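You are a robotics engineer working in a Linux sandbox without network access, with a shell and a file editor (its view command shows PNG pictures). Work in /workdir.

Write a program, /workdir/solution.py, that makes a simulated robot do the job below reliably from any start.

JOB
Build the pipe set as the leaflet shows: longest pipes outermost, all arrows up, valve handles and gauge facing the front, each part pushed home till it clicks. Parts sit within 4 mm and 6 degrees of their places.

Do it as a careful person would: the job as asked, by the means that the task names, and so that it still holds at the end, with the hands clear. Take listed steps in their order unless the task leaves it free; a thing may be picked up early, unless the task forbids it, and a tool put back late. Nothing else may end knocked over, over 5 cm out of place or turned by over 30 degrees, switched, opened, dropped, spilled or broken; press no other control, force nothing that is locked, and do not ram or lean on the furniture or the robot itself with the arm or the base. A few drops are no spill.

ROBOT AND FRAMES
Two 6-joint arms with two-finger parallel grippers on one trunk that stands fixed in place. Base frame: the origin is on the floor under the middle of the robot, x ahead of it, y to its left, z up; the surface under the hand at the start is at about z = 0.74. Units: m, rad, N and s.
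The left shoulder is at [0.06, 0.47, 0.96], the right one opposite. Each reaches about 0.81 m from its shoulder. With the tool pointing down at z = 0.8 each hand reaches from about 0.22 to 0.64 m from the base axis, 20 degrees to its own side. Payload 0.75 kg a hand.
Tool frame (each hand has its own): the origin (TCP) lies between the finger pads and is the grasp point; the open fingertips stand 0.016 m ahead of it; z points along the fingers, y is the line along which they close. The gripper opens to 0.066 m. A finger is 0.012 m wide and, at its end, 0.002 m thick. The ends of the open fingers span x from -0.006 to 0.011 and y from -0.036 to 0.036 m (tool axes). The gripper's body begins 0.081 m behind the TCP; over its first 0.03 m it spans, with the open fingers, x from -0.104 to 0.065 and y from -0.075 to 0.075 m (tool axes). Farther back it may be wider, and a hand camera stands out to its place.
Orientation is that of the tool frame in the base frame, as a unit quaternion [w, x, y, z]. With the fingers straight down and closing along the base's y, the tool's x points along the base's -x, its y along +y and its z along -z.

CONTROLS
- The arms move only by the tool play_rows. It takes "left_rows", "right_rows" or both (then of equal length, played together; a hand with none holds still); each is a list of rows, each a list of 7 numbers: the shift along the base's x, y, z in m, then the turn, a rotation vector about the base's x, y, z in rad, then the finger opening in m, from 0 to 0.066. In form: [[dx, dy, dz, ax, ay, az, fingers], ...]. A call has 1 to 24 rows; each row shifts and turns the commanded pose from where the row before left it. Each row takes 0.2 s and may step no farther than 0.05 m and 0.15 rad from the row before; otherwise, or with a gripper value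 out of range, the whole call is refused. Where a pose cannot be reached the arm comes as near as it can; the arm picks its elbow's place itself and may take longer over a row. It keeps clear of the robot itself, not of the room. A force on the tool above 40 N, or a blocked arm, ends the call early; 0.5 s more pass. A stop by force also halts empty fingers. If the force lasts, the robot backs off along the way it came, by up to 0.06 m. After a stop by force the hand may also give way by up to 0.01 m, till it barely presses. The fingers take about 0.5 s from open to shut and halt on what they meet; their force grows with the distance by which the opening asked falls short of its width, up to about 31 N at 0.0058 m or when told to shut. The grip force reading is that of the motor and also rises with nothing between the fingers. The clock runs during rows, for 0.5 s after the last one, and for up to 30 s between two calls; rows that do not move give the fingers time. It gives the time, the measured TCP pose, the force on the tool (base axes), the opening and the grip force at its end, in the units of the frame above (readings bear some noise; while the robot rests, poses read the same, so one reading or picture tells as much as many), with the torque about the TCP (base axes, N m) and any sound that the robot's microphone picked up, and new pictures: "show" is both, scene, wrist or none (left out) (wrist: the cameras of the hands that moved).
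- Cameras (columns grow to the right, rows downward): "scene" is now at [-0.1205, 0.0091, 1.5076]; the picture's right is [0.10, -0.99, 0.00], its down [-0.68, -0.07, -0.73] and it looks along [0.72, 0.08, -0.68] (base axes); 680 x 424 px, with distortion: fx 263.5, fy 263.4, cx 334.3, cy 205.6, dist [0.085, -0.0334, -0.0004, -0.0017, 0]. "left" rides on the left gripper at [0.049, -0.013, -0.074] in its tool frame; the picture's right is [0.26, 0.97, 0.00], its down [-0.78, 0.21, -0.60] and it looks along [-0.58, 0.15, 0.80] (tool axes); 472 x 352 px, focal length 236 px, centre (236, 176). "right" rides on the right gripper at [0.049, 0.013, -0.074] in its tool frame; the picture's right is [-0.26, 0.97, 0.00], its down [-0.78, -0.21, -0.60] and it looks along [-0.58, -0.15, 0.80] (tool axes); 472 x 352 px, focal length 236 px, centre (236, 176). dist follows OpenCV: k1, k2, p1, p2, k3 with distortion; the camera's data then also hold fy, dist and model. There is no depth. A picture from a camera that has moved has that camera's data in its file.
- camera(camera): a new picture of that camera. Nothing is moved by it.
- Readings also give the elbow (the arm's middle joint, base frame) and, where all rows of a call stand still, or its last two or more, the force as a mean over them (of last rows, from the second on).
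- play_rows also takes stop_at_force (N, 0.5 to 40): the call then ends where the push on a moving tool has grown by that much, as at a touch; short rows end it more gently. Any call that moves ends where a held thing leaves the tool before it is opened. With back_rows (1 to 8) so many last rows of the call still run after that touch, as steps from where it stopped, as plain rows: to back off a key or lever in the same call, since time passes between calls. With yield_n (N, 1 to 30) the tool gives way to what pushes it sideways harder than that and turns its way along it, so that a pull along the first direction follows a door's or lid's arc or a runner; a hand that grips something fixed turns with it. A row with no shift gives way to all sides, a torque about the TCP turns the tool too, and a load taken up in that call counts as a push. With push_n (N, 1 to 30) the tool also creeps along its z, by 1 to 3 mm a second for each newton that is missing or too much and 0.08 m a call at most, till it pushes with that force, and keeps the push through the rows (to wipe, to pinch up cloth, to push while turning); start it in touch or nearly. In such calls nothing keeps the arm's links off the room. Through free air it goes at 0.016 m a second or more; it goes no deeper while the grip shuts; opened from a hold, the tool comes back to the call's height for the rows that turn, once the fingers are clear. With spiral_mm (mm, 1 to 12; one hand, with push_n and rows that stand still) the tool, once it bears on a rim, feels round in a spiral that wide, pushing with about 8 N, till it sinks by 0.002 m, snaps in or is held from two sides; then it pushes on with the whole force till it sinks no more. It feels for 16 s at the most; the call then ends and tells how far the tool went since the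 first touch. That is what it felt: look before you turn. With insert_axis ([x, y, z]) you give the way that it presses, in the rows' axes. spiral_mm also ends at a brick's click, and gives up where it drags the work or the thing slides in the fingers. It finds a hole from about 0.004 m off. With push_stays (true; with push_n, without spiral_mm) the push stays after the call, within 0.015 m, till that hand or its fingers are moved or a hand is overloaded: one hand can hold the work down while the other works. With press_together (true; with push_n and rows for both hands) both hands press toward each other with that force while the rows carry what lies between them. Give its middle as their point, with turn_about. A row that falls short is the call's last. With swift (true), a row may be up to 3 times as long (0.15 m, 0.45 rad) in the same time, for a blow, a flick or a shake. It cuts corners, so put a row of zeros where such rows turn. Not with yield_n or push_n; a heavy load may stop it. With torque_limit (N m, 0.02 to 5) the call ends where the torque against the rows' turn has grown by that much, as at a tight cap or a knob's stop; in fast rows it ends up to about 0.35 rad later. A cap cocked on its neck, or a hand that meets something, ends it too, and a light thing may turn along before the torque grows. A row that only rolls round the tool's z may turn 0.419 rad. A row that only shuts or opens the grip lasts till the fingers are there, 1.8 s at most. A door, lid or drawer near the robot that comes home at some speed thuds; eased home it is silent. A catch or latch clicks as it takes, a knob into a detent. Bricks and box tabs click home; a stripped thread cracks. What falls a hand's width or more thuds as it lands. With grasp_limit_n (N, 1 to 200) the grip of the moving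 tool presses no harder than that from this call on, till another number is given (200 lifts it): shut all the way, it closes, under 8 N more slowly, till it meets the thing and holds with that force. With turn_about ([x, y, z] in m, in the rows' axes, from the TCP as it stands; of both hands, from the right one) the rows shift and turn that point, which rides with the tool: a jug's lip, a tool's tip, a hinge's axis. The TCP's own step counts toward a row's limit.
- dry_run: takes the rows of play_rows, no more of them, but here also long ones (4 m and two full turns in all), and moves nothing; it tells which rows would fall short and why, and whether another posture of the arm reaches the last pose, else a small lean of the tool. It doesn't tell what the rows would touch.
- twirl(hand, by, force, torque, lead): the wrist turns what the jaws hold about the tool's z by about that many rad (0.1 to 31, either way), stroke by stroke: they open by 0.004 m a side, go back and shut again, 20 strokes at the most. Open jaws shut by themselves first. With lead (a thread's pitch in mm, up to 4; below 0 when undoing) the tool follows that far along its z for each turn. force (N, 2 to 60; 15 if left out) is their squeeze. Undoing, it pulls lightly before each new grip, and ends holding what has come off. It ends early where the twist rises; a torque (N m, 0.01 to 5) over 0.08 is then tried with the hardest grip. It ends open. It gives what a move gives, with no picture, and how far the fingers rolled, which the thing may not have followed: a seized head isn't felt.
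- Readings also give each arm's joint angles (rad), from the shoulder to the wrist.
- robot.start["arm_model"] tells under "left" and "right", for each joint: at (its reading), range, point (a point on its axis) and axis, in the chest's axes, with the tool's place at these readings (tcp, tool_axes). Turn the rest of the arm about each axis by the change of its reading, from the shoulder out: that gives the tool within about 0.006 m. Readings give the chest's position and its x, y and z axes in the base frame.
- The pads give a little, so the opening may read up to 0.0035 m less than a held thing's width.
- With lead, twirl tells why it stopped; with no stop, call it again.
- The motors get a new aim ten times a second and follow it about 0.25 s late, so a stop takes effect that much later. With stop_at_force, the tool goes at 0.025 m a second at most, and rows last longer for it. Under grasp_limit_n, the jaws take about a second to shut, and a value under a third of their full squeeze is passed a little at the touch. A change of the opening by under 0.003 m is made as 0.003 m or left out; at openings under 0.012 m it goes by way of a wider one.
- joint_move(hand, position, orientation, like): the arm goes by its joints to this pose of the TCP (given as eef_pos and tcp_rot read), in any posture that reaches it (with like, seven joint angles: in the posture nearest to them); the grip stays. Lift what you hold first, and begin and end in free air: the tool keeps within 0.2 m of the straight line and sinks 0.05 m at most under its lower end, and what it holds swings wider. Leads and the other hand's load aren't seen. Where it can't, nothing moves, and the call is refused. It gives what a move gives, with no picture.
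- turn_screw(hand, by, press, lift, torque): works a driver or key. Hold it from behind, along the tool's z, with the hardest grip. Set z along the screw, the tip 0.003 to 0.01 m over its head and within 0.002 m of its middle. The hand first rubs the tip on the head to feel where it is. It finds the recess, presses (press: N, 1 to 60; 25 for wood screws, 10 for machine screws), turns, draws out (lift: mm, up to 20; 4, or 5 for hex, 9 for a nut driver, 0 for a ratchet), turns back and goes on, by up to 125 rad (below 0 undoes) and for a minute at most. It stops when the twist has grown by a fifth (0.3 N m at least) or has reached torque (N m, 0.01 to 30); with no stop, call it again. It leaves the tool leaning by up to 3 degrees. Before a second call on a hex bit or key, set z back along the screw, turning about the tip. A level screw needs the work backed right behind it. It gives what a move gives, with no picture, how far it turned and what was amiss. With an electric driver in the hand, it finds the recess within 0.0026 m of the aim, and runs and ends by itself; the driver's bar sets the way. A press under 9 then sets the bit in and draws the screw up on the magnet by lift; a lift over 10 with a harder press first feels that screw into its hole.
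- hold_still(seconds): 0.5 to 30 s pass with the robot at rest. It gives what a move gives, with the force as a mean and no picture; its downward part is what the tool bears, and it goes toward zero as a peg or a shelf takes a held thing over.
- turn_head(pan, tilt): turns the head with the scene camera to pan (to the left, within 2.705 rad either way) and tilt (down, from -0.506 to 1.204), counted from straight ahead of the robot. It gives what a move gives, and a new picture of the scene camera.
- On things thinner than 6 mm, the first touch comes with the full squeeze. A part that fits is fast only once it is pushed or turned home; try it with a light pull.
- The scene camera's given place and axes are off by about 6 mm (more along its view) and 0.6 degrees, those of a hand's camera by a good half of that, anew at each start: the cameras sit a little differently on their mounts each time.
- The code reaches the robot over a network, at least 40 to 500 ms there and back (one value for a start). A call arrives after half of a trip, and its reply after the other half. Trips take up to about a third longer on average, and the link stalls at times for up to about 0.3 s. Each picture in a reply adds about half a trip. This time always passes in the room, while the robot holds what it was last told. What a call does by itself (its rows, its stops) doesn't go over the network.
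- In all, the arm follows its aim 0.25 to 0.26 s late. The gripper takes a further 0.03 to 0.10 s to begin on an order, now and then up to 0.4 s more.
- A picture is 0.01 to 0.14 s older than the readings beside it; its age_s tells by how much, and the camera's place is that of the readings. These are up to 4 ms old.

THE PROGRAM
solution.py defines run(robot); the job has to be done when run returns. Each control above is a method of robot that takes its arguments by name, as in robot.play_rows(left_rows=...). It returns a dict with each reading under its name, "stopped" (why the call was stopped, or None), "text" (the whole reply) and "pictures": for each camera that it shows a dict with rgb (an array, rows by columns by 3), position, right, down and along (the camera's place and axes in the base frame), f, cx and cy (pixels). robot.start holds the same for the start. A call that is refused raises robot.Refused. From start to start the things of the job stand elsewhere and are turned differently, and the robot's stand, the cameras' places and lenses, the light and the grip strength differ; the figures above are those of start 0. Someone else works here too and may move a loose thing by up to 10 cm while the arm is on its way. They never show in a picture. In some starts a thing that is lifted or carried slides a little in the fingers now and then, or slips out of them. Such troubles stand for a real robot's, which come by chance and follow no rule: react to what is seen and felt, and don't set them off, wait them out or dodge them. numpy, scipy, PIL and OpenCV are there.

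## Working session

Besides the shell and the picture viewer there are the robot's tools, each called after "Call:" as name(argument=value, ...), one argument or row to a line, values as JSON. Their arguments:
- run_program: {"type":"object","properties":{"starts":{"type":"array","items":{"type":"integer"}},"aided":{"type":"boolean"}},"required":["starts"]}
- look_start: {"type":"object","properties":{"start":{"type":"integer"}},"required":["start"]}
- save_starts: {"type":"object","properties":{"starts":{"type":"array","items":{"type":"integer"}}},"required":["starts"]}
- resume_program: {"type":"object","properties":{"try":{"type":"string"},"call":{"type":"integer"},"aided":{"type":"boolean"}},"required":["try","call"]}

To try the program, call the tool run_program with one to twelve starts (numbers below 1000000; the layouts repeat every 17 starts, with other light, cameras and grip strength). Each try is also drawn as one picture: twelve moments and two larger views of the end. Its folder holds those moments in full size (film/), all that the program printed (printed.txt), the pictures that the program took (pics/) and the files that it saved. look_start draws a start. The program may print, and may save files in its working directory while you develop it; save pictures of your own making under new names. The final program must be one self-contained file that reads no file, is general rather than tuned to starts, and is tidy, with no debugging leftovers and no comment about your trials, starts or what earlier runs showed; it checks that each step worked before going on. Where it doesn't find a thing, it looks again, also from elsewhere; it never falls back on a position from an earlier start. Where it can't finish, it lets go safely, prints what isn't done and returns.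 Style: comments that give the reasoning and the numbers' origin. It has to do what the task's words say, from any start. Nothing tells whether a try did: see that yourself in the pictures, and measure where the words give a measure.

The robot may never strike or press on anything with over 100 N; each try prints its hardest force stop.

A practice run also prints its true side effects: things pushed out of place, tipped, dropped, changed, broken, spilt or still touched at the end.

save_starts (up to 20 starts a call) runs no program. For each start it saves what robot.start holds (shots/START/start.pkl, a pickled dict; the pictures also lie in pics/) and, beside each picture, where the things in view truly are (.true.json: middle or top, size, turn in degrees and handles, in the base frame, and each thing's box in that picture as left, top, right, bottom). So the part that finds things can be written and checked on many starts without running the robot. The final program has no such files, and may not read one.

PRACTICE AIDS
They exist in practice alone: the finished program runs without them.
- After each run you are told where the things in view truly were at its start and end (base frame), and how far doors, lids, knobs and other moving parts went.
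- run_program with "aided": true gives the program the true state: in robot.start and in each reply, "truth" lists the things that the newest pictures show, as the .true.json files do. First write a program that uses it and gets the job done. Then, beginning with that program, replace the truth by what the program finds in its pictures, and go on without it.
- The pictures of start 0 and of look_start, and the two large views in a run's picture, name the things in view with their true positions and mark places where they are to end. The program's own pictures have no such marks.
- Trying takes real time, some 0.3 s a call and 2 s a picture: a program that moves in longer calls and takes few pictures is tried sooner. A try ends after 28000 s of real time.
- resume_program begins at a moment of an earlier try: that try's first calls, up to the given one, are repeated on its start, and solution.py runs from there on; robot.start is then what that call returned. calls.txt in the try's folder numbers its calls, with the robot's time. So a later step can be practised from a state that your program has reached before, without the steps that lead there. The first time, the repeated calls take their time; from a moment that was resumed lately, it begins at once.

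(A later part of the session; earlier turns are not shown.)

View /workdir/v/a.png

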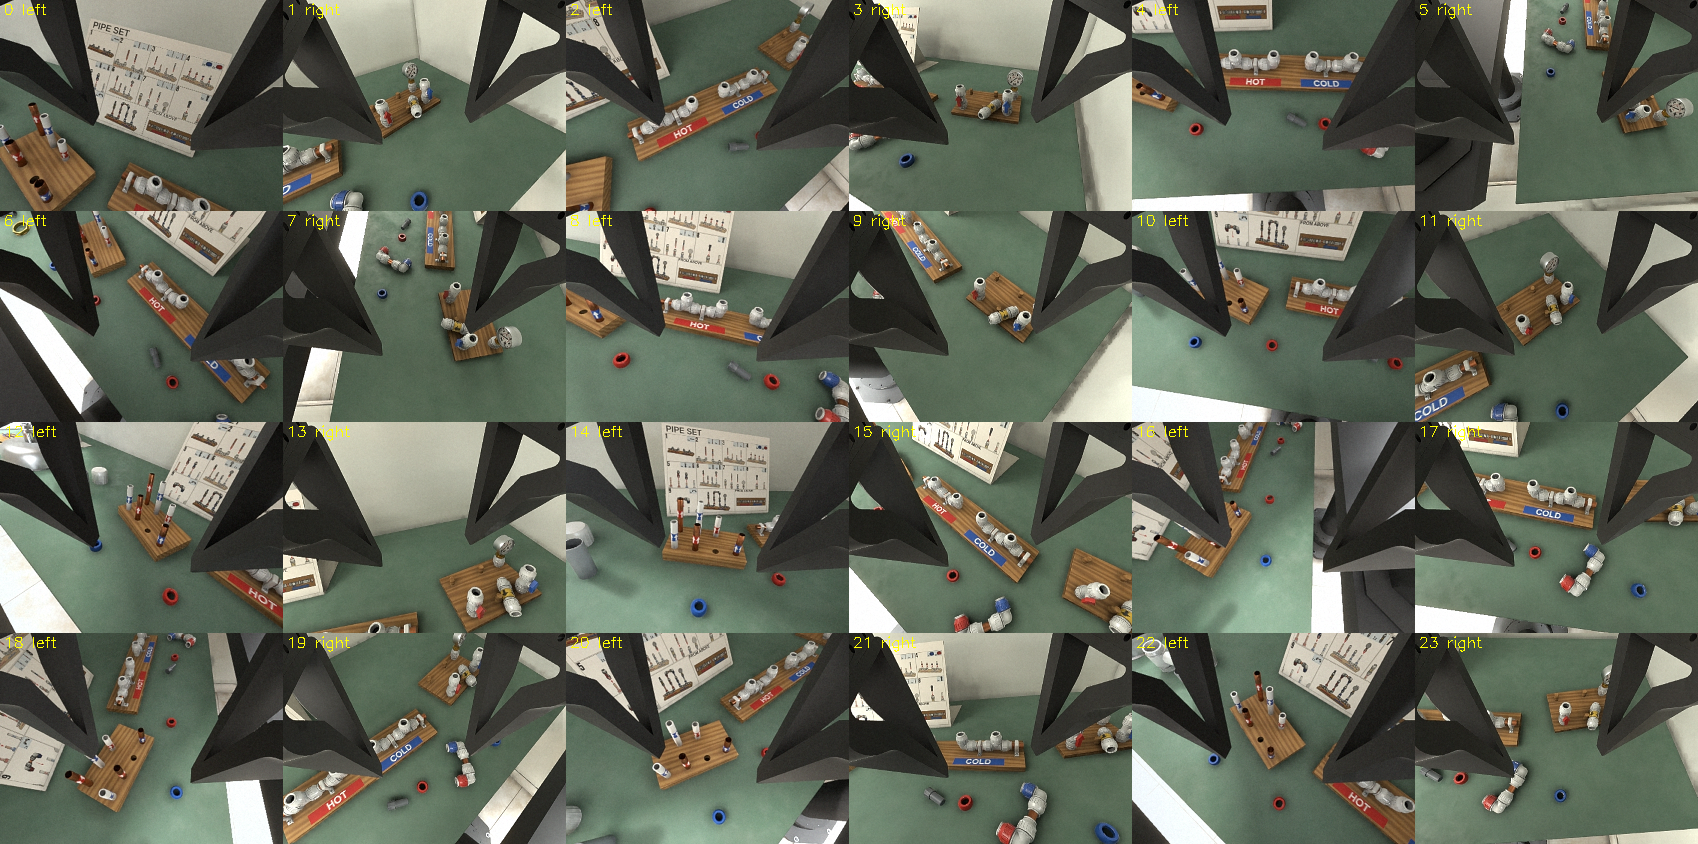

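Call:
run_program(
  starts=[2,3,4,5,6,7,8,9],
  aided=true,
)

```text
start 2: the program ran to its end; ended at 55 s after 37 calls; force stops 0; side effects: none; picture: runs/014_start2/film.png
truly, at the start (base frame, m): riser board middle [0.452, 0.029, 0.777], turned -95.0 degrees; red taped copper pipe middle [0.34, 0.393, 0.792], turned -98.0 degrees; blue taped copper pipe middle [0.326, 0.294, 0.786], turned -98.0 degrees; long copper pipe middle [0.411, 0.434, 0.804], turned -98.0 degrees; long plastic pipe middle [0.404, 0.384, 0.804], turned -98.0 degrees; red collet cover middle [0.563, 0.054, 0.747], turned -47.0 degrees; red collet cover middle [0.276, -0.121, 0.747], turned 24.0 degrees; blue collet cover middle [0.342, -0.156, 0.747], turned 17.0 degrees; blue collet cover middle [0.307, -0.277, 0.747], turned 141.0 degrees; red service valve middle [0.397, -0.261, 0.79], turned -93.0 degrees; blue service valve middle [0.391, -0.397, 0.79], turned -93.0 degrees; check valve middle [0.398, -0.33, 0.793], turned -93.0 degrees; push-on gauge middle [0.479, -0.411, 0.803], turned -93.0 degrees; red taped plastic pipe middle [0.397, 0.335, 0.786], turned -98.0 degrees; blue taped plastic pipe middle [0.348, 0.443, 0.792], turned -98.0 degrees; grey blanking plug middle [0.56, 0.288, 0.749], turned -60.0 degrees
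truly, at the end (base frame, m): riser board middle [0.452, 0.029, 0.777], turned -95.0 degrees; red taped copper pipe middle [0.34, 0.393, 0.792], turned -98.0 degrees; blue taped copper pipe middle [0.326, 0.294, 0.786], turned -98.0 degrees; long copper pipe middle [0.411, 0.434, 0.804], turned -98.0 degrees; long plastic pipe middle [0.404, 0.384, 0.804], turned -98.0 degrees; red collet cover middle [0.563, 0.054, 0.747], turned -47.0 degrees; red collet cover middle [0.276, -0.121, 0.747], turned 24.0 degrees; blue collet cover middle [0.342, -0.156, 0.747], turned 17.0 degrees; blue collet cover middle [0.307, -0.277, 0.747], turned 141.0 degrees; red service valve middle [0.397, -0.261, 0.79], turned -93.0 degrees; blue service valve middle [0.391, -0.397, 0.79], turned -93.0 degrees; check valve middle [0.398, -0.33, 0.793], turned -93.0 degrees; push-on gauge middle [0.479, -0.411, 0.803], turned -93.0 degrees; red taped plastic pipe middle [0.397, 0.335, 0.786], turned -98.0 degrees; blue taped plastic pipe middle [0.348, 0.443, 0.792], turned -98.0 degrees; grey blanking plug middle [0.56, 0.288, 0.749], turned -60.0 degrees
[array([-0., -1.,  1., -5., -0., -2.]), array([ 1.,  0., -1., -5.,  6., -4.])]

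start 3: the program ran to its end; ended at 42 s after 37 calls; force stops 0; side effects: none; picture: runs/014_start3/film.png
truly, at the start (base frame, m): riser board middle [0.495, 0.02, 0.777], turned -90.0 degrees; red taped copper pipe middle [0.404, 0.411, 0.792], turned -61.0 degrees; blue taped copper pipe middle [0.452, 0.323, 0.786], turned -61.0 degrees; long copper pipe middle [0.435, 0.486, 0.804], turned -61.0 degrees; long plastic pipe middle [0.46, 0.442, 0.804], turned -61.0 degrees; red collet cover middle [0.368, 0.069, 0.747], turned -46.0 degrees; red collet cover middle [0.322, -0.154, 0.747], turned -156.0 degrees; blue collet cover middle [0.617, 0.068, 0.747], turned 164.0 degrees; blue collet cover middle [0.365, 0.127, 0.747], turned 34.0 degrees; red service valve middle [0.401, -0.171, 0.754], turned 86.0 degrees; blue service valve middle [0.364, -0.455, 0.759], turned -113.0 degrees; check valve middle [0.365, -0.337, 0.793], turned -79.0 degrees; push-on gauge middle [0.462, -0.398, 0.803], turned -79.0 degrees; red taped plastic pipe middle [0.484, 0.398, 0.786], turned -61.0 degrees; blue taped plastic pipe middle [0.379, 0.455, 0.792], turned -61.0 degrees; grey blanking plug middle [0.413, 0.191, 0.749], turned -68.0 degrees
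truly, at the end (base frame, m): riser board middle [0.495, 0.02, 0.777], turned -90.0 degrees; red taped copper pipe middle [0.404, 0.411, 0.792], turned -61.0 degrees; blue taped copper pipe middle [0.452, 0.323, 0.786], turned -61.0 degrees; long copper pipe middle [0.435, 0.486, 0.804], turned -61.0 degrees; long plastic pipe middle [0.46, 0.442, 0.804], turned -61.0 degrees; red collet cover middle [0.368, 0.069, 0.747], turned -46.0 degrees; red collet cover middle [0.322, -0.154, 0.747], turned -156.0 degrees; blue collet cover middle [0.617, 0.068, 0.747], turned 164.0 degrees; blue collet cover middle [0.365, 0.127, 0.747], turned 34.0 degrees; red service valve middle [0.401, -0.171, 0.754], turned 86.0 degrees; blue service valve middle [0.364, -0.455, 0.759], turned -113.0 degrees; check valve middle [0.365, -0.337, 0.793], turned -79.0 degrees; push-on gauge middle [0.462, -0.398, 0.803], turned -79.0 degrees; red taped plastic pipe middle [0.484, 0.398, 0.786], turned -61.0 degrees; blue taped plastic pipe middle [0.379, 0.455, 0.792], turned -61.0 degrees; grey blanking plug middle [0.413, 0.191, 0.749], turned -68.0 degrees
[array([-0., -1.,  0., -2., -2.,  2.]), array([-2., -0., -2., -1.,  6.,  6.])]

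start 4: the program ran to its end; ended at 46 s after 37 calls; force stops 0; side effects: none; picture: runs/014_start4/film.png
truly, at the start (base frame, m): riser board middle [0.555, 0.0, 0.777], turned 93.0 degrees; red taped copper pipe middle [0.348, 0.237, 0.792], turned -70.0 degrees; blue taped copper pipe middle [0.383, 0.143, 0.786], turned -70.0 degrees; long copper pipe middle [0.391, 0.306, 0.804], turned -70.0 degrees; long plastic pipe middle [0.408, 0.259, 0.804], turned -70.0 degrees; red collet cover middle [0.334, 0.025, 0.747], turned -102.0 degrees; red collet cover middle [0.297, -0.311, 0.747], turned -11.0 degrees; blue collet cover middle [0.366, -0.073, 0.747], turned -20.0 degrees; blue collet cover middle [0.29, -0.055, 0.747], turned 91.0 degrees; red service valve middle [0.403, -0.224, 0.754], turned 84.0 degrees; blue service valve middle [0.389, -0.413, 0.79], turned -91.0 degrees; check valve middle [0.377, -0.358, 0.765], turned 83.0 degrees; push-on gauge middle [0.478, -0.425, 0.803], turned -91.0 degrees; red taped plastic pipe middle [0.426, 0.212, 0.786], turned -70.0 degrees; blue taped plastic pipe middle [0.331, 0.284, 0.792], turned -70.0 degrees; grey blanking plug middle [0.459, 0.451, 0.749], turned 19.0 degrees
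truly, at the end (base frame, m): riser board middle [0.555, 0.0, 0.777], turned 93.0 degrees; red taped copper pipe middle [0.348, 0.237, 0.792], turned -70.0 degrees; blue taped copper pipe middle [0.383, 0.143, 0.786], turned -70.0 degrees; long copper pipe middle [0.391, 0.306, 0.804], turned -70.0 degrees; long plastic pipe middle [0.408, 0.259, 0.804], turned -70.0 degrees; red collet cover middle [0.334, 0.025, 0.747], turned -102.0 degrees; red collet cover middle [0.297, -0.311, 0.747], turned -11.0 degrees; blue collet cover middle [0.366, -0.073, 0.747], turned -20.0 degrees; blue collet cover middle [0.29, -0.055, 0.747], turned 91.0 degrees; red service valve middle [0.403, -0.224, 0.754], turned 84.0 degrees; blue service valve middle [0.389, -0.413, 0.79], turned -91.0 degrees; check valve middle [0.377, -0.358, 0.765], turned 83.0 degrees; push-on gauge middle [0.478, -0.425, 0.803], turned -91.0 degrees; red taped plastic pipe middle [0.426, 0.212, 0.786], turned -70.0 degrees; blue taped plastic pipe middle [0.331, 0.284, 0.792], turned -70.0 degrees; grey blanking plug middle [0.459, 0.451, 0.749], turned 19.0 degrees
[array([-1., -1.,  1., -3.,  1., -1.]), array([  2.,  -1.,  -2.,  -1.,   6., -10.])]

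start 5: the program ran to its end; ended at 45 s after 37 calls; force stops 0; side effects: none; picture: runs/014_start5/film.png
truly, at the start (base frame, m): riser board middle [0.526, -0.019, 0.777], turned -83.0 degrees; red taped copper pipe middle [0.506, 0.389, 0.792], turned -112.0 degrees; blue taped copper pipe middle [0.469, 0.297, 0.786], turned -112.0 degrees; long copper pipe middle [0.584, 0.412, 0.804], turned -112.0 degrees; long plastic pipe middle [0.566, 0.365, 0.804], turned -112.0 degrees; red collet cover middle [0.396, -0.084, 0.747], turned 157.0 degrees; red collet cover middle [0.323, -0.263, 0.747], turned 65.0 degrees; blue collet cover middle [0.326, -0.106, 0.747], turned 7.0 degrees; blue collet cover middle [0.275, -0.065, 0.747], turned -136.0 degrees; red service valve middle [0.418, -0.286, 0.759], turned 163.0 degrees; blue service valve middle [0.417, -0.439, 0.79], turned -102.0 degrees; check valve middle [0.436, -0.374, 0.793], turned -102.0 degrees; push-on gauge middle [0.502, -0.468, 0.803], turned -102.0 degrees; red taped plastic pipe middle [0.547, 0.319, 0.786], turned -112.0 degrees; blue taped plastic pipe middle [0.525, 0.436, 0.792], turned -112.0 degrees; grey blanking plug middle [0.307, 0.05, 0.749], turned 3.0 degrees
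truly, at the end (base frame, m): riser board middle [0.526, -0.019, 0.777], turned -83.0 degrees; red taped copper pipe middle [0.506, 0.389, 0.792], turned -112.0 degrees; blue taped copper pipe middle [0.469, 0.297, 0.786], turned -112.0 degrees; long copper pipe middle [0.584, 0.412, 0.804], turned -112.0 degrees; long plastic pipe middle [0.566, 0.365, 0.804], turned -112.0 degrees; red collet cover middle [0.396, -0.084, 0.747], turned 157.0 degrees; red collet cover middle [0.323, -0.263, 0.747], turned 65.0 degrees; blue collet cover middle [0.326, -0.106, 0.747], turned 7.0 degrees; blue collet cover middle [0.275, -0.065, 0.747], turned -136.0 degrees; red service valve middle [0.418, -0.286, 0.759], turned 163.0 degrees; blue service valve middle [0.417, -0.439, 0.79], turned -102.0 degrees; check valve middle [0.436, -0.374, 0.793], turned -102.0 degrees; push-on gauge middle [0.502, -0.468, 0.803], turned -102.0 degrees; red taped plastic pipe middle [0.547, 0.319, 0.786], turned -112.0 degrees; blue taped plastic pipe middle [0.525, 0.436, 0.792], turned -112.0 degrees; grey blanking plug middle [0.307, 0.05, 0.749], turned 3.0 degrees
[array([-0., -0.,  1., -6., -3., -5.]), array([ 0.,  1., -2., -2.,  5.,  1.])]

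start 6: the program ran to its end; ended at 44 s after 37 calls; force stops 0; side effects: none; picture: runs/014_start6/film.png
truly, at the start (base frame, m): riser board middle [0.475, -0.014, 0.777], turned -90.0 degrees; red taped copper pipe middle [0.26, 0.34, 0.792], turned -108.0 degrees; blue taped copper pipe middle [0.229, 0.245, 0.786], turned -108.0 degrees; long copper pipe middle [0.337, 0.368, 0.804], turned -108.0 degrees; long plastic pipe middle [0.321, 0.321, 0.804], turned -108.0 degrees; red collet cover middle [0.276, -0.006, 0.747], turned -80.0 degrees; red collet cover middle [0.22, -0.327, 0.747], turned -41.0 degrees; blue collet cover middle [0.324, -0.067, 0.747], turned 28.0 degrees; blue collet cover middle [0.334, -0.194, 0.747], turned 86.0 degrees; red service valve middle [0.374, -0.292, 0.759], turned 23.0 degrees; blue service valve middle [0.354, -0.475, 0.79], turned -98.0 degrees; check valve middle [0.368, -0.408, 0.793], turned -98.0 degrees; push-on gauge middle [0.44, -0.497, 0.803], turned -98.0 degrees; red taped plastic pipe middle [0.306, 0.273, 0.786], turned -108.0 degrees; blue taped plastic pipe middle [0.276, 0.388, 0.792], turned -108.0 degrees; grey blanking plug middle [0.257, 0.078, 0.749], turned 129.0 degrees
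truly, at the end (base frame, m): riser board middle [0.475, -0.014, 0.777], turned -90.0 degrees; red taped copper pipe middle [0.26, 0.34, 0.792], turned -108.0 degrees; blue taped copper pipe middle [0.229, 0.245, 0.786], turned -108.0 degrees; long copper pipe middle [0.337, 0.368, 0.804], turned -108.0 degrees; long plastic pipe middle [0.321, 0.321, 0.804], turned -108.0 degrees; red collet cover middle [0.276, -0.006, 0.747], turned -80.0 degrees; red collet cover middle [0.22, -0.327, 0.747], turned -41.0 degrees; blue collet cover middle [0.324, -0.067, 0.747], turned 28.0 degrees; blue collet cover middle [0.334, -0.194, 0.747], turned 86.0 degrees; red service valve middle [0.374, -0.292, 0.759], turned 23.0 degrees; blue service valve middle [0.354, -0.475, 0.79], turned -98.0 degrees; check valve middle [0.368, -0.408, 0.793], turned -98.0 degrees; push-on gauge middle [0.44, -0.497, 0.803], turned -98.0 degrees; red taped plastic pipe middle [0.306, 0.273, 0.786], turned -108.0 degrees; blue taped plastic pipe middle [0.276, 0.388, 0.792], turned -108.0 degrees; grey blanking plug middle [0.257, 0.078, 0.749], turned 129.0 degrees
[array([ 0., -0.,  1., -2.,  2.,  7.]), array([ 1., -0., -0., -1., 10.,  2.])]

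start 7: the program ran to its end; ended at 57 s after 37 calls; force stops 0; side effects: none; picture: runs/014_start7/film.png
truly, at the start (base frame, m): riser board middle [0.532, 0.012, 0.777], turned -88.0 degrees; red taped copper pipe middle [0.448, 0.389, 0.792], turned -88.0 degrees; blue taped copper pipe middle [0.451, 0.289, 0.786], turned -88.0 degrees; long copper pipe middle [0.511, 0.44, 0.804], turned -88.0 degrees; long plastic pipe middle [0.512, 0.39, 0.804], turned -88.0 degrees; red collet cover middle [0.289, 0.29, 0.747], turned -168.0 degrees; red collet cover middle [0.421, -0.084, 0.747], turned 13.0 degrees; blue collet cover middle [0.418, 0.081, 0.747], turned -64.0 degrees; blue collet cover middle [0.339, -0.038, 0.747], turned 50.0 degrees; red service valve middle [0.395, -0.139, 0.754], turned 79.0 degrees; blue service valve middle [0.43, -0.419, 0.79], turned -110.0 degrees; check valve middle [0.457, -0.356, 0.793], turned -110.0 degrees; push-on gauge middle [0.51, -0.458, 0.803], turned -110.0 degrees; red taped plastic pipe middle [0.513, 0.34, 0.786], turned -88.0 degrees; blue taped plastic pipe middle [0.447, 0.439, 0.792], turned -88.0 degrees; grey blanking plug middle [0.57, 0.413, 0.749], turned -84.0 degrees
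truly, at the end (base frame, m): riser board middle [0.532, 0.012, 0.777], turned -88.0 degrees; red taped copper pipe middle [0.448, 0.389, 0.792], turned -88.0 degrees; blue taped copper pipe middle [0.451, 0.289, 0.786], turned -88.0 degrees; long copper pipe middle [0.511, 0.44, 0.804], turned -88.0 degrees; long plastic pipe middle [0.512, 0.39, 0.804], turned -88.0 degrees; red collet cover middle [0.289, 0.29, 0.747], turned -168.0 degrees; red collet cover middle [0.421, -0.084, 0.747], turned 13.0 degrees; blue collet cover middle [0.418, 0.081, 0.747], turned -64.0 degrees; blue collet cover middle [0.339, -0.038, 0.747], turned 50.0 degrees; red service valve middle [0.395, -0.139, 0.754], turned 79.0 degrees; blue service valve middle [0.43, -0.419, 0.79], turned -110.0 degrees; check valve middle [0.457, -0.356, 0.793], turned -110.0 degrees; push-on gauge middle [0.51, -0.458, 0.803], turned -110.0 degrees; red taped plastic pipe middle [0.513, 0.34, 0.786], turned -88.0 degrees; blue taped plastic pipe middle [0.447, 0.439, 0.792], turned -88.0 degrees; grey blanking plug middle [0.57, 0.413, 0.749], turned -84.0 degrees
[array([-0., -1.,  1., -1., -2., -1.]), array([ 0., -0., -1., -3.,  6., -1.])]

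start 8: the program ran to its end; ended at 53 s after 37 calls; force stops 0; side effects: none; picture: runs/014_start8/film.png
truly, at the start (base frame, m): riser board middle [0.495, 0.02, 0.777], turned -90.0 degrees; red taped copper pipe middle [0.388, 0.386, 0.792], turned -78.0 degrees; blue taped copper pipe middle [0.409, 0.289, 0.786], turned -78.0 degrees; long copper pipe middle [0.44, 0.449, 0.804], turned -78.0 degrees; long plastic pipe middle [0.451, 0.4, 0.804], turned -78.0 degrees; red collet cover middle [0.579, 0.038, 0.747], turned 50.0 degrees; red collet cover middle [0.314, -0.155, 0.747], turned -19.0 degrees; blue collet cover middle [0.32, 0.201, 0.747], turned 116.0 degrees; blue collet cover middle [0.261, -0.037, 0.747], turned -12.0 degrees; red service valve middle [0.399, -0.176, 0.754], turned 84.0 degrees; blue service valve middle [0.456, -0.414, 0.79], turned -115.0 degrees; check valve middle [0.489, -0.354, 0.793], turned -115.0 degrees; push-on gauge middle [0.533, -0.46, 0.803], turned -115.0 degrees; red taped plastic pipe middle [0.461, 0.351, 0.786], turned -78.0 degrees; blue taped plastic pipe middle [0.378, 0.435, 0.792], turned -78.0 degrees; grey blanking plug middle [0.346, -0.02, 0.749], turned -114.0 degrees
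truly, at the end (base frame, m): riser board middle [0.495, 0.02, 0.777], turned -90.0 degrees; red taped copper pipe middle [0.388, 0.386, 0.792], turned -78.0 degrees; blue taped copper pipe middle [0.409, 0.289, 0.786], turned -78.0 degrees; long copper pipe middle [0.44, 0.449, 0.804], turned -78.0 degrees; long plastic pipe middle [0.451, 0.4, 0.804], turned -78.0 degrees; red collet cover middle [0.579, 0.038, 0.747], turned 50.0 degrees; red collet cover middle [0.314, -0.155, 0.747], turned -19.0 degrees; blue collet cover middle [0.32, 0.201, 0.747], turned 116.0 degrees; blue collet cover middle [0.261, -0.037, 0.747], turned -12.0 degrees; red service valve middle [0.399, -0.176, 0.754], turned 84.0 degrees; blue service valve middle [0.456, -0.414, 0.79], turned -115.0 degrees; check valve middle [0.489, -0.354, 0.793], turned -115.0 degrees; push-on gauge middle [0.533, -0.46, 0.803], turned -115.0 degrees; red taped plastic pipe middle [0.461, 0.351, 0.786], turned -78.0 degrees; blue taped plastic pipe middle [0.378, 0.435, 0.792], turned -78.0 degrees; grey blanking plug middle [0.346, -0.02, 0.749], turned -114.0 degrees
[array([ 1., -1.,  1., -2.,  1.,  3.]), array([-1., -0., -3.,  3.,  7., -0.])]

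start 9: the program ran to its end; ended at 47 s after 37 calls; force stops 0; side effects: none; picture: runs/014_start9/film.png
truly, at the start (base frame, m): riser board middle [0.548, -0.051, 0.777], turned 4.0 degrees; red taped copper pipe middle [0.437, 0.422, 0.792], turned -71.0 degrees; blue taped copper pipe middle [0.47, 0.328, 0.786], turned -71.0 degrees; long copper pipe middle [0.48, 0.491, 0.804], turned -71.0 degrees; long plastic pipe middle [0.497, 0.443, 0.804], turned -71.0 degrees; red collet cover middle [0.45, 0.102, 0.747], turned 56.0 degrees; red collet cover middle [0.524, -0.174, 0.747], turned -37.0 degrees; blue collet cover middle [0.329, 0.375, 0.747], turned -145.0 degrees; blue collet cover middle [0.541, 0.076, 0.747], turned 173.0 degrees; red service valve middle [0.322, -0.181, 0.754], turned 46.0 degrees; blue service valve middle [0.289, -0.38, 0.79], turned -100.0 degrees; check valve middle [0.306, -0.314, 0.793], turned -100.0 degrees; push-on gauge middle [0.351, -0.4, 0.767], turned -40.0 degrees; red taped plastic pipe middle [0.514, 0.396, 0.786], turned -71.0 degrees; blue taped plastic pipe middle [0.42, 0.469, 0.792], turned -71.0 degrees; grey blanking plug middle [0.34, 0.291, 0.749], turned 106.0 degrees
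truly, at the end (base frame, m): riser board middle [0.548, -0.051, 0.777], turned 4.0 degrees; red taped copper pipe middle [0.437, 0.422, 0.792], turned -71.0 degrees; blue taped copper pipe middle [0.47, 0.328, 0.786], turned -71.0 degrees; long copper pipe middle [0.48, 0.491, 0.804], turned -71.0 degrees; long plastic pipe middle [0.497, 0.443, 0.804], turned -71.0 degrees; red collet cover middle [0.45, 0.102, 0.747], turned 56.0 degrees; red collet cover middle [0.524, -0.174, 0.747], turned -37.0 degrees; blue collet cover middle [0.329, 0.375, 0.747], turned -145.0 degrees; blue collet cover middle [0.541, 0.076, 0.747], turned 173.0 degrees; red service valve middle [0.322, -0.181, 0.754], turned 46.0 degrees; blue service valve middle [0.289, -0.38, 0.79], turned -100.0 degrees; check valve middle [0.306, -0.314, 0.793], turned -100.0 degrees; push-on gauge middle [0.351, -0.4, 0.767], turned -40.0 degrees; red taped plastic pipe middle [0.514, 0.396, 0.786], turned -71.0 degrees; blue taped plastic pipe middle [0.42, 0.469, 0.792], turned -71.0 degrees; grey blanking plug middle [0.34, 0.291, 0.749], turned 106.0 degrees
[array([-0.,  0.,  2., -8., -2., -0.]), array([ 1., -1., -1., -2.,  3., -0.])]
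```

Call:
run_program(
  starts=[10,11,12,13,14,15,16],
  aided=true,
)

```text
start 10: the program ran to its end; ended at 49 s after 37 calls; force stops 0; side effects: none; picture: runs/015_start10/film.png
truly, at the start (base frame, m): riser board middle [0.477, 0.001, 0.777], turned -86.0 degrees; red taped copper pipe middle [0.416, 0.354, 0.792], turned -89.0 degrees; blue taped copper pipe middle [0.417, 0.254, 0.786], turned -89.0 degrees; long copper pipe middle [0.479, 0.405, 0.804], turned -89.0 degrees; long plastic pipe middle [0.48, 0.355, 0.804], turned -89.0 degrees; red collet cover middle [0.354, 0.228, 0.747], turned 85.0 degrees; red collet cover middle [0.6, -0.037, 0.747], turned 60.0 degrees; blue collet cover middle [0.314, -0.039, 0.747], turned -154.0 degrees; blue collet cover middle [0.327, 0.062, 0.747], turned 44.0 degrees; red service valve middle [0.472, -0.271, 0.79], turned -99.0 degrees; blue service valve middle [0.451, -0.405, 0.79], turned -99.0 degrees; check valve middle [0.371, -0.248, 0.755], turned 133.0 degrees; push-on gauge middle [0.537, -0.429, 0.803], turned -99.0 degrees; red taped plastic pipe middle [0.48, 0.305, 0.786], turned -89.0 degrees; blue taped plastic pipe middle [0.415, 0.404, 0.792], turned -89.0 degrees; grey blanking plug middle [0.577, 0.331, 0.749], turned -129.0 degrees
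truly, at the end (base frame, m): riser board middle [0.477, 0.001, 0.777], turned -86.0 degrees; red taped copper pipe middle [0.416, 0.354, 0.792], turned -89.0 degrees; blue taped copper pipe middle [0.417, 0.254, 0.786], turned -89.0 degrees; long copper pipe middle [0.479, 0.405, 0.804], turned -89.0 degrees; long plastic pipe middle [0.48, 0.355, 0.804], turned -89.0 degrees; red collet cover middle [0.354, 0.228, 0.747], turned 85.0 degrees; red collet cover middle [0.6, -0.037, 0.747], turned 60.0 degrees; blue collet cover middle [0.314, -0.039, 0.747], turned -154.0 degrees; blue collet cover middle [0.327, 0.062, 0.747], turned 44.0 degrees; red service valve middle [0.472, -0.271, 0.79], turned -99.0 degrees; blue service valve middle [0.451, -0.405, 0.79], turned -99.0 degrees; check valve middle [0.371, -0.248, 0.755], turned 133.0 degrees; push-on gauge middle [0.537, -0.429, 0.803], turned -99.0 degrees; red taped plastic pipe middle [0.48, 0.305, 0.786], turned -89.0 degrees; blue taped plastic pipe middle [0.415, 0.404, 0.792], turned -89.0 degrees; grey blanking plug middle [0.577, 0.331, 0.749], turned -129.0 degrees
[array([-1., -2.,  1., -9., -4., -2.]), array([ 1.,  1., -1., -1.,  4.,  2.])]

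start 11: the program ran to its end; ended at 43 s after 37 calls; force stops 0; side effects: none; picture: runs/015_start11/film.png
truly, at the start (base frame, m): riser board middle [0.503, 0.028, 0.777], turned -88.0 degrees; red taped copper pipe middle [0.346, 0.405, 0.792], turned -123.0 degrees; blue taped copper pipe middle [0.291, 0.322, 0.786], turned -123.0 degrees; long copper pipe middle [0.427, 0.412, 0.804], turned -123.0 degrees; long plastic pipe middle [0.399, 0.37, 0.804], turned -123.0 degrees; red collet cover middle [0.356, -0.068, 0.747], turned 9.0 degrees; red collet cover middle [0.268, -0.133, 0.747], turned 57.0 degrees; blue collet cover middle [0.575, 0.279, 0.747], turned 67.0 degrees; blue collet cover middle [0.366, 0.161, 0.747], turned -95.0 degrees; red service valve middle [0.407, -0.287, 0.79], turned -120.0 degrees; blue service valve middle [0.306, -0.404, 0.76], turned 166.0 degrees; check valve middle [0.368, -0.326, 0.765], turned -114.0 degrees; push-on gauge middle [0.382, -0.429, 0.767], turned 170.0 degrees; red taped plastic pipe middle [0.372, 0.328, 0.786], turned -123.0 degrees; blue taped plastic pipe middle [0.373, 0.447, 0.792], turned -123.0 degrees; grey blanking plug middle [0.302, 0.091, 0.749], turned -150.0 degrees
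truly, at the end (base frame, m): riser board middle [0.503, 0.028, 0.777], turned -88.0 degrees; red taped copper pipe middle [0.346, 0.405, 0.792], turned -123.0 degrees; blue taped copper pipe middle [0.291, 0.322, 0.786], turned -123.0 degrees; long copper pipe middle [0.427, 0.412, 0.804], turned -123.0 degrees; long plastic pipe middle [0.399, 0.37, 0.804], turned -123.0 degrees; red collet cover middle [0.356, -0.068, 0.747], turned 9.0 degrees; red collet cover middle [0.268, -0.133, 0.747], turned 57.0 degrees; blue collet cover middle [0.575, 0.279, 0.747], turned 67.0 degrees; blue collet cover middle [0.366, 0.161, 0.747], turned -95.0 degrees; red service valve middle [0.407, -0.287, 0.79], turned -120.0 degrees; blue service valve middle [0.306, -0.404, 0.76], turned 166.0 degrees; check valve middle [0.368, -0.326, 0.765], turned -114.0 degrees; push-on gauge middle [0.382, -0.429, 0.767], turned 170.0 degrees; red taped plastic pipe middle [0.372, 0.328, 0.786], turned -123.0 degrees; blue taped plastic pipe middle [0.373, 0.447, 0.792], turned -123.0 degrees; grey blanking plug middle [0.302, 0.091, 0.749], turned -150.0 degrees
[array([ 0., -1., -0., -4., -3., -0.]), array([ 1.,  1., -3., -3.,  6.,  0.])]

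start 12: the program ran to its end; ended at 66 s after 37 calls; force stops 0; side effects: none; picture: runs/015_start12/film.png
truly, at the start (base frame, m): riser board middle [0.508, 0.031, 0.777], turned -91.0 degrees; red taped copper pipe middle [0.45, 0.413, 0.792], turned -70.0 degrees; blue taped copper pipe middle [0.484, 0.319, 0.786], turned -70.0 degrees; long copper pipe middle [0.494, 0.482, 0.804], turned -70.0 degrees; long plastic pipe middle [0.511, 0.435, 0.804], turned -70.0 degrees; red collet cover middle [0.3, 0.351, 0.747], turned 111.0 degrees; red collet cover middle [0.419, 0.074, 0.747], turned 51.0 degrees; blue collet cover middle [0.397, 0.176, 0.747], turned 47.0 degrees; blue collet cover middle [0.346, 0.023, 0.747], turned -34.0 degrees; red service valve middle [0.338, -0.237, 0.759], turned 102.0 degrees; blue service valve middle [0.315, -0.411, 0.79], turned -102.0 degrees; check valve middle [0.333, -0.346, 0.793], turned -102.0 degrees; push-on gauge middle [0.399, -0.439, 0.803], turned -102.0 degrees; red taped plastic pipe middle [0.527, 0.388, 0.786], turned -70.0 degrees; blue taped plastic pipe middle [0.434, 0.46, 0.792], turned -70.0 degrees; grey blanking plug middle [0.28, 0.195, 0.749], turned -144.0 degrees
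truly, at the end (base frame, m): riser board middle [0.508, 0.031, 0.777], turned -91.0 degrees; red taped copper pipe middle [0.45, 0.413, 0.792], turned -70.0 degrees; blue taped copper pipe middle [0.484, 0.319, 0.786], turned -70.0 degrees; long copper pipe middle [0.494, 0.482, 0.804], turned -70.0 degrees; long plastic pipe middle [0.511, 0.435, 0.804], turned -70.0 degrees; red collet cover middle [0.3, 0.351, 0.747], turned 111.0 degrees; red collet cover middle [0.419, 0.074, 0.747], turned 51.0 degrees; blue collet cover middle [0.397, 0.176, 0.747], turned 47.0 degrees; blue collet cover middle [0.346, 0.023, 0.747], turned -34.0 degrees; red service valve middle [0.338, -0.237, 0.759], turned 102.0 degrees; blue service valve middle [0.315, -0.411, 0.79], turned -102.0 degrees; check valve middle [0.333, -0.346, 0.793], turned -102.0 degrees; push-on gauge middle [0.399, -0.439, 0.803], turned -102.0 degrees; red taped plastic pipe middle [0.527, 0.388, 0.786], turned -70.0 degrees; blue taped plastic pipe middle [0.434, 0.46, 0.792], turned -70.0 degrees; grey blanking plug middle [0.28, 0.195, 0.749], turned -144.0 degrees
[array([ 0., -1.,  1., -2., -1., -3.]), array([-0.,  0., -1.,  0.,  4., -2.])]

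start 13: the program ran to its end; ended at 43 s after 37 calls; force stops 0; side effects: none; picture: runs/015_start13/film.png
truly, at the start (base frame, m): riser board middle [0.618, -0.071, 0.777], turned -159.0 degrees; red taped copper pipe middle [0.422, 0.274, 0.792], turned -77.0 degrees; blue taped copper pipe middle [0.443, 0.177, 0.786], turned -77.0 degrees; long copper pipe middle [0.473, 0.337, 0.804], turned -77.0 degrees; long plastic pipe middle [0.484, 0.288, 0.804], turned -77.0 degrees; red collet cover middle [0.308, 0.305, 0.747], turned -105.0 degrees; red collet cover middle [0.309, -0.116, 0.747], turned -39.0 degrees; blue collet cover middle [0.595, 0.121, 0.747], turned -114.0 degrees; blue collet cover middle [0.444, 0.087, 0.747], turned 79.0 degrees; red service valve middle [0.521, -0.303, 0.79], turned -105.0 degrees; blue service valve middle [0.485, -0.434, 0.79], turned -105.0 degrees; check valve middle [0.507, -0.37, 0.793], turned -105.0 degrees; push-on gauge middle [0.568, -0.467, 0.803], turned -105.0 degrees; red taped plastic pipe middle [0.495, 0.239, 0.786], turned -77.0 degrees; blue taped plastic pipe middle [0.411, 0.323, 0.792], turned -77.0 degrees; grey blanking plug middle [0.281, 0.002, 0.749], turned -178.0 degrees
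truly, at the end (base frame, m): riser board middle [0.618, -0.071, 0.777], turned -159.0 degrees; red taped copper pipe middle [0.422, 0.274, 0.792], turned -77.0 degrees; blue taped copper pipe middle [0.443, 0.177, 0.786], turned -77.0 degrees; long copper pipe middle [0.473, 0.337, 0.804], turned -77.0 degrees; long plastic pipe middle [0.484, 0.288, 0.804], turned -77.0 degrees; red collet cover middle [0.308, 0.305, 0.747], turned -105.0 degrees; red collet cover middle [0.309, -0.116, 0.747], turned -39.0 degrees; blue collet cover middle [0.595, 0.121, 0.747], turned -114.0 degrees; blue collet cover middle [0.444, 0.087, 0.747], turned 79.0 degrees; red service valve middle [0.521, -0.303, 0.79], turned -105.0 degrees; blue service valve middle [0.485, -0.434, 0.79], turned -105.0 degrees; check valve middle [0.507, -0.37, 0.793], turned -105.0 degrees; push-on gauge middle [0.568, -0.467, 0.803], turned -105.0 degrees; red taped plastic pipe middle [0.495, 0.239, 0.786], turned -77.0 degrees; blue taped plastic pipe middle [0.411, 0.323, 0.792], turned -77.0 degrees; grey blanking plug middle [0.281, 0.002, 0.749], turned -178.0 degrees
[array([ 0., -1.,  0., -6., -4., -4.]), array([-2.,  1., -2., -5., 11.,  1.])]

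start 14: the program ran to its end; ended at 50 s after 37 calls; force stops 0; side effects: none; picture: runs/015_start14/film.png
truly, at the start (base frame, m): riser board middle [0.469, -0.03, 0.777], turned -91.0 degrees; red taped copper pipe middle [0.369, 0.343, 0.792], turned -52.0 degrees; blue taped copper pipe middle [0.431, 0.264, 0.786], turned -52.0 degrees; long copper pipe middle [0.388, 0.422, 0.804], turned -52.0 degrees; long plastic pipe middle [0.419, 0.383, 0.804], turned -52.0 degrees; red collet cover middle [0.339, 0.072, 0.747], turned 59.0 degrees; red collet cover middle [0.35, -0.111, 0.747], turned -50.0 degrees; blue collet cover middle [0.353, -0.252, 0.747], turned 132.0 degrees; blue collet cover middle [0.598, -0.173, 0.747], turned -55.0 degrees; red service valve middle [0.307, -0.354, 0.79], turned -75.0 degrees; blue service valve middle [0.374, -0.516, 0.762], turned -35.0 degrees; check valve middle [0.329, -0.418, 0.793], turned -75.0 degrees; push-on gauge middle [0.43, -0.472, 0.803], turned -75.0 degrees; red taped plastic pipe middle [0.45, 0.343, 0.786], turned -52.0 degrees; blue taped plastic pipe middle [0.338, 0.382, 0.792], turned -52.0 degrees; grey blanking plug middle [0.258, 0.385, 0.749], turned 47.0 degrees
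truly, at the end (base frame, m): riser board middle [0.469, -0.03, 0.777], turned -91.0 degrees; red taped copper pipe middle [0.369, 0.343, 0.792], turned -52.0 degrees; blue taped copper pipe middle [0.431, 0.264, 0.786], turned -52.0 degrees; long copper pipe middle [0.388, 0.422, 0.804], turned -52.0 degrees; long plastic pipe middle [0.419, 0.383, 0.804], turned -52.0 degrees; red collet cover middle [0.339, 0.072, 0.747], turned 59.0 degrees; red collet cover middle [0.35, -0.111, 0.747], turned -50.0 degrees; blue collet cover middle [0.353, -0.252, 0.747], turned 132.0 degrees; blue collet cover middle [0.598, -0.173, 0.747], turned -55.0 degrees; red service valve middle [0.307, -0.354, 0.79], turned -75.0 degrees; blue service valve middle [0.374, -0.516, 0.762], turned -35.0 degrees; check valve middle [0.329, -0.418, 0.793], turned -75.0 degrees; push-on gauge middle [0.43, -0.472, 0.803], turned -75.0 degrees; red taped plastic pipe middle [0.45, 0.343, 0.786], turned -52.0 degrees; blue taped plastic pipe middle [0.338, 0.382, 0.792], turned -52.0 degrees; grey blanking plug middle [0.258, 0.385, 0.749], turned 47.0 degrees
[array([ 1.,  0.,  1., -7., -1., -0.]), array([ 1.,  0., -1., -3.,  7., -1.])]

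start 15: the program ran to its end; ended at 43 s after 37 calls; force stops 0; side effects: none; picture: runs/015_start15/film.png
truly, at the start (base frame, m): riser board middle [0.445, 0.005, 0.777], turned -89.0 degrees; red taped copper pipe middle [0.456, 0.411, 0.792], turned -106.0 degrees; blue taped copper pipe middle [0.428, 0.315, 0.786], turned -106.0 degrees; long copper pipe middle [0.531, 0.442, 0.804], turned -106.0 degrees; long plastic pipe middle [0.517, 0.393, 0.804], turned -106.0 degrees; red collet cover middle [0.354, 0.277, 0.747], turned 161.0 degrees; red collet cover middle [0.29, -0.119, 0.747], turned -161.0 degrees; blue collet cover middle [0.554, 0.085, 0.747], turned 11.0 degrees; blue collet cover middle [0.597, -0.111, 0.747], turned -122.0 degrees; red service valve middle [0.432, -0.254, 0.79], turned -106.0 degrees; blue service valve middle [0.393, -0.385, 0.79], turned -106.0 degrees; check valve middle [0.395, -0.319, 0.767], turned -62.0 degrees; push-on gauge middle [0.475, -0.419, 0.803], turned -106.0 degrees; red taped plastic pipe middle [0.503, 0.345, 0.786], turned -106.0 degrees; blue taped plastic pipe middle [0.469, 0.459, 0.792], turned -106.0 degrees; grey blanking plug middle [0.498, 0.238, 0.749], turned -108.0 degrees
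truly, at the end (base frame, m): riser board middle [0.445, 0.005, 0.777], turned -89.0 degrees; red taped copper pipe middle [0.456, 0.411, 0.792], turned -106.0 degrees; blue taped copper pipe middle [0.428, 0.315, 0.786], turned -106.0 degrees; long copper pipe middle [0.531, 0.442, 0.804], turned -106.0 degrees; long plastic pipe middle [0.517, 0.393, 0.804], turned -106.0 degrees; red collet cover middle [0.354, 0.277, 0.747], turned 161.0 degrees; red collet cover middle [0.29, -0.119, 0.747], turned -161.0 degrees; blue collet cover middle [0.554, 0.085, 0.747], turned 11.0 degrees; blue collet cover middle [0.597, -0.111, 0.747], turned -122.0 degrees; red service valve middle [0.432, -0.254, 0.79], turned -106.0 degrees; blue service valve middle [0.393, -0.385, 0.79], turned -106.0 degrees; check valve middle [0.395, -0.319, 0.767], turned -62.0 degrees; push-on gauge middle [0.475, -0.419, 0.803], turned -106.0 degrees; red taped plastic pipe middle [0.503, 0.345, 0.786], turned -106.0 degrees; blue taped plastic pipe middle [0.469, 0.459, 0.792], turned -106.0 degrees; grey blanking plug middle [0.498, 0.238, 0.749], turned -108.0 degrees
[array([-1.,  1.,  0.,  3., -2.,  5.]), array([ 0.,  0.,  0., -4.,  7., -2.])]

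start 16: the program ran to its end; ended at 57 s after 37 calls; force stops 0; side effects: none; picture: runs/015_start16/film.png
truly, at the start (base frame, m): riser board middle [0.571, 0.005, 0.777], turned 97.0 degrees; red taped copper pipe middle [0.48, 0.42, 0.792], turned -100.0 degrees; blue taped copper pipe middle [0.464, 0.321, 0.786], turned -100.0 degrees; long copper pipe middle [0.552, 0.458, 0.804], turned -100.0 degrees; long plastic pipe middle [0.543, 0.409, 0.804], turned -100.0 degrees; red collet cover middle [0.343, 0.193, 0.747], turned 37.0 degrees; red collet cover middle [0.347, -0.204, 0.747], turned -134.0 degrees; blue collet cover middle [0.368, 0.415, 0.747], turned -4.0 degrees; blue collet cover middle [0.448, 0.055, 0.747], turned 103.0 degrees; red service valve middle [0.463, -0.283, 0.79], turned -83.0 degrees; blue service valve middle [0.477, -0.461, 0.761], turned -55.0 degrees; check valve middle [0.49, -0.387, 0.767], turned 58.0 degrees; push-on gauge middle [0.569, -0.417, 0.803], turned -83.0 degrees; red taped plastic pipe middle [0.535, 0.36, 0.786], turned -100.0 degrees; blue taped plastic pipe middle [0.489, 0.469, 0.792], turned -100.0 degrees; grey blanking plug middle [0.459, 0.58, 0.749], turned -163.0 degrees
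truly, at the end (base frame, m): riser board middle [0.571, 0.005, 0.777], turned 97.0 degrees; red taped copper pipe middle [0.48, 0.42, 0.792], turned -100.0 degrees; blue taped copper pipe middle [0.464, 0.321, 0.786], turned -100.0 degrees; long copper pipe middle [0.552, 0.458, 0.804], turned -100.0 degrees; long plastic pipe middle [0.543, 0.409, 0.804], turned -100.0 degrees; red collet cover middle [0.343, 0.193, 0.747], turned 37.0 degrees; red collet cover middle [0.347, -0.204, 0.747], turned -134.0 degrees; blue collet cover middle [0.368, 0.415, 0.747], turned -4.0 degrees; blue collet cover middle [0.448, 0.055, 0.747], turned 103.0 degrees; red service valve middle [0.463, -0.283, 0.79], turned -83.0 degrees; blue service valve middle [0.477, -0.461, 0.761], turned -55.0 degrees; check valve middle [0.49, -0.387, 0.767], turned 58.0 degrees; push-on gauge middle [0.569, -0.417, 0.803], turned -83.0 degrees; red taped plastic pipe middle [0.535, 0.36, 0.786], turned -100.0 degrees; blue taped plastic pipe middle [0.489, 0.469, 0.792], turned -100.0 degrees; grey blanking plug middle [0.459, 0.58, 0.749], turned -163.0 degrees
[array([ 1., -2.,  1., -6., -3.,  0.]), array([ 2.,  0., -0.,  1.,  6., -0.])]
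```

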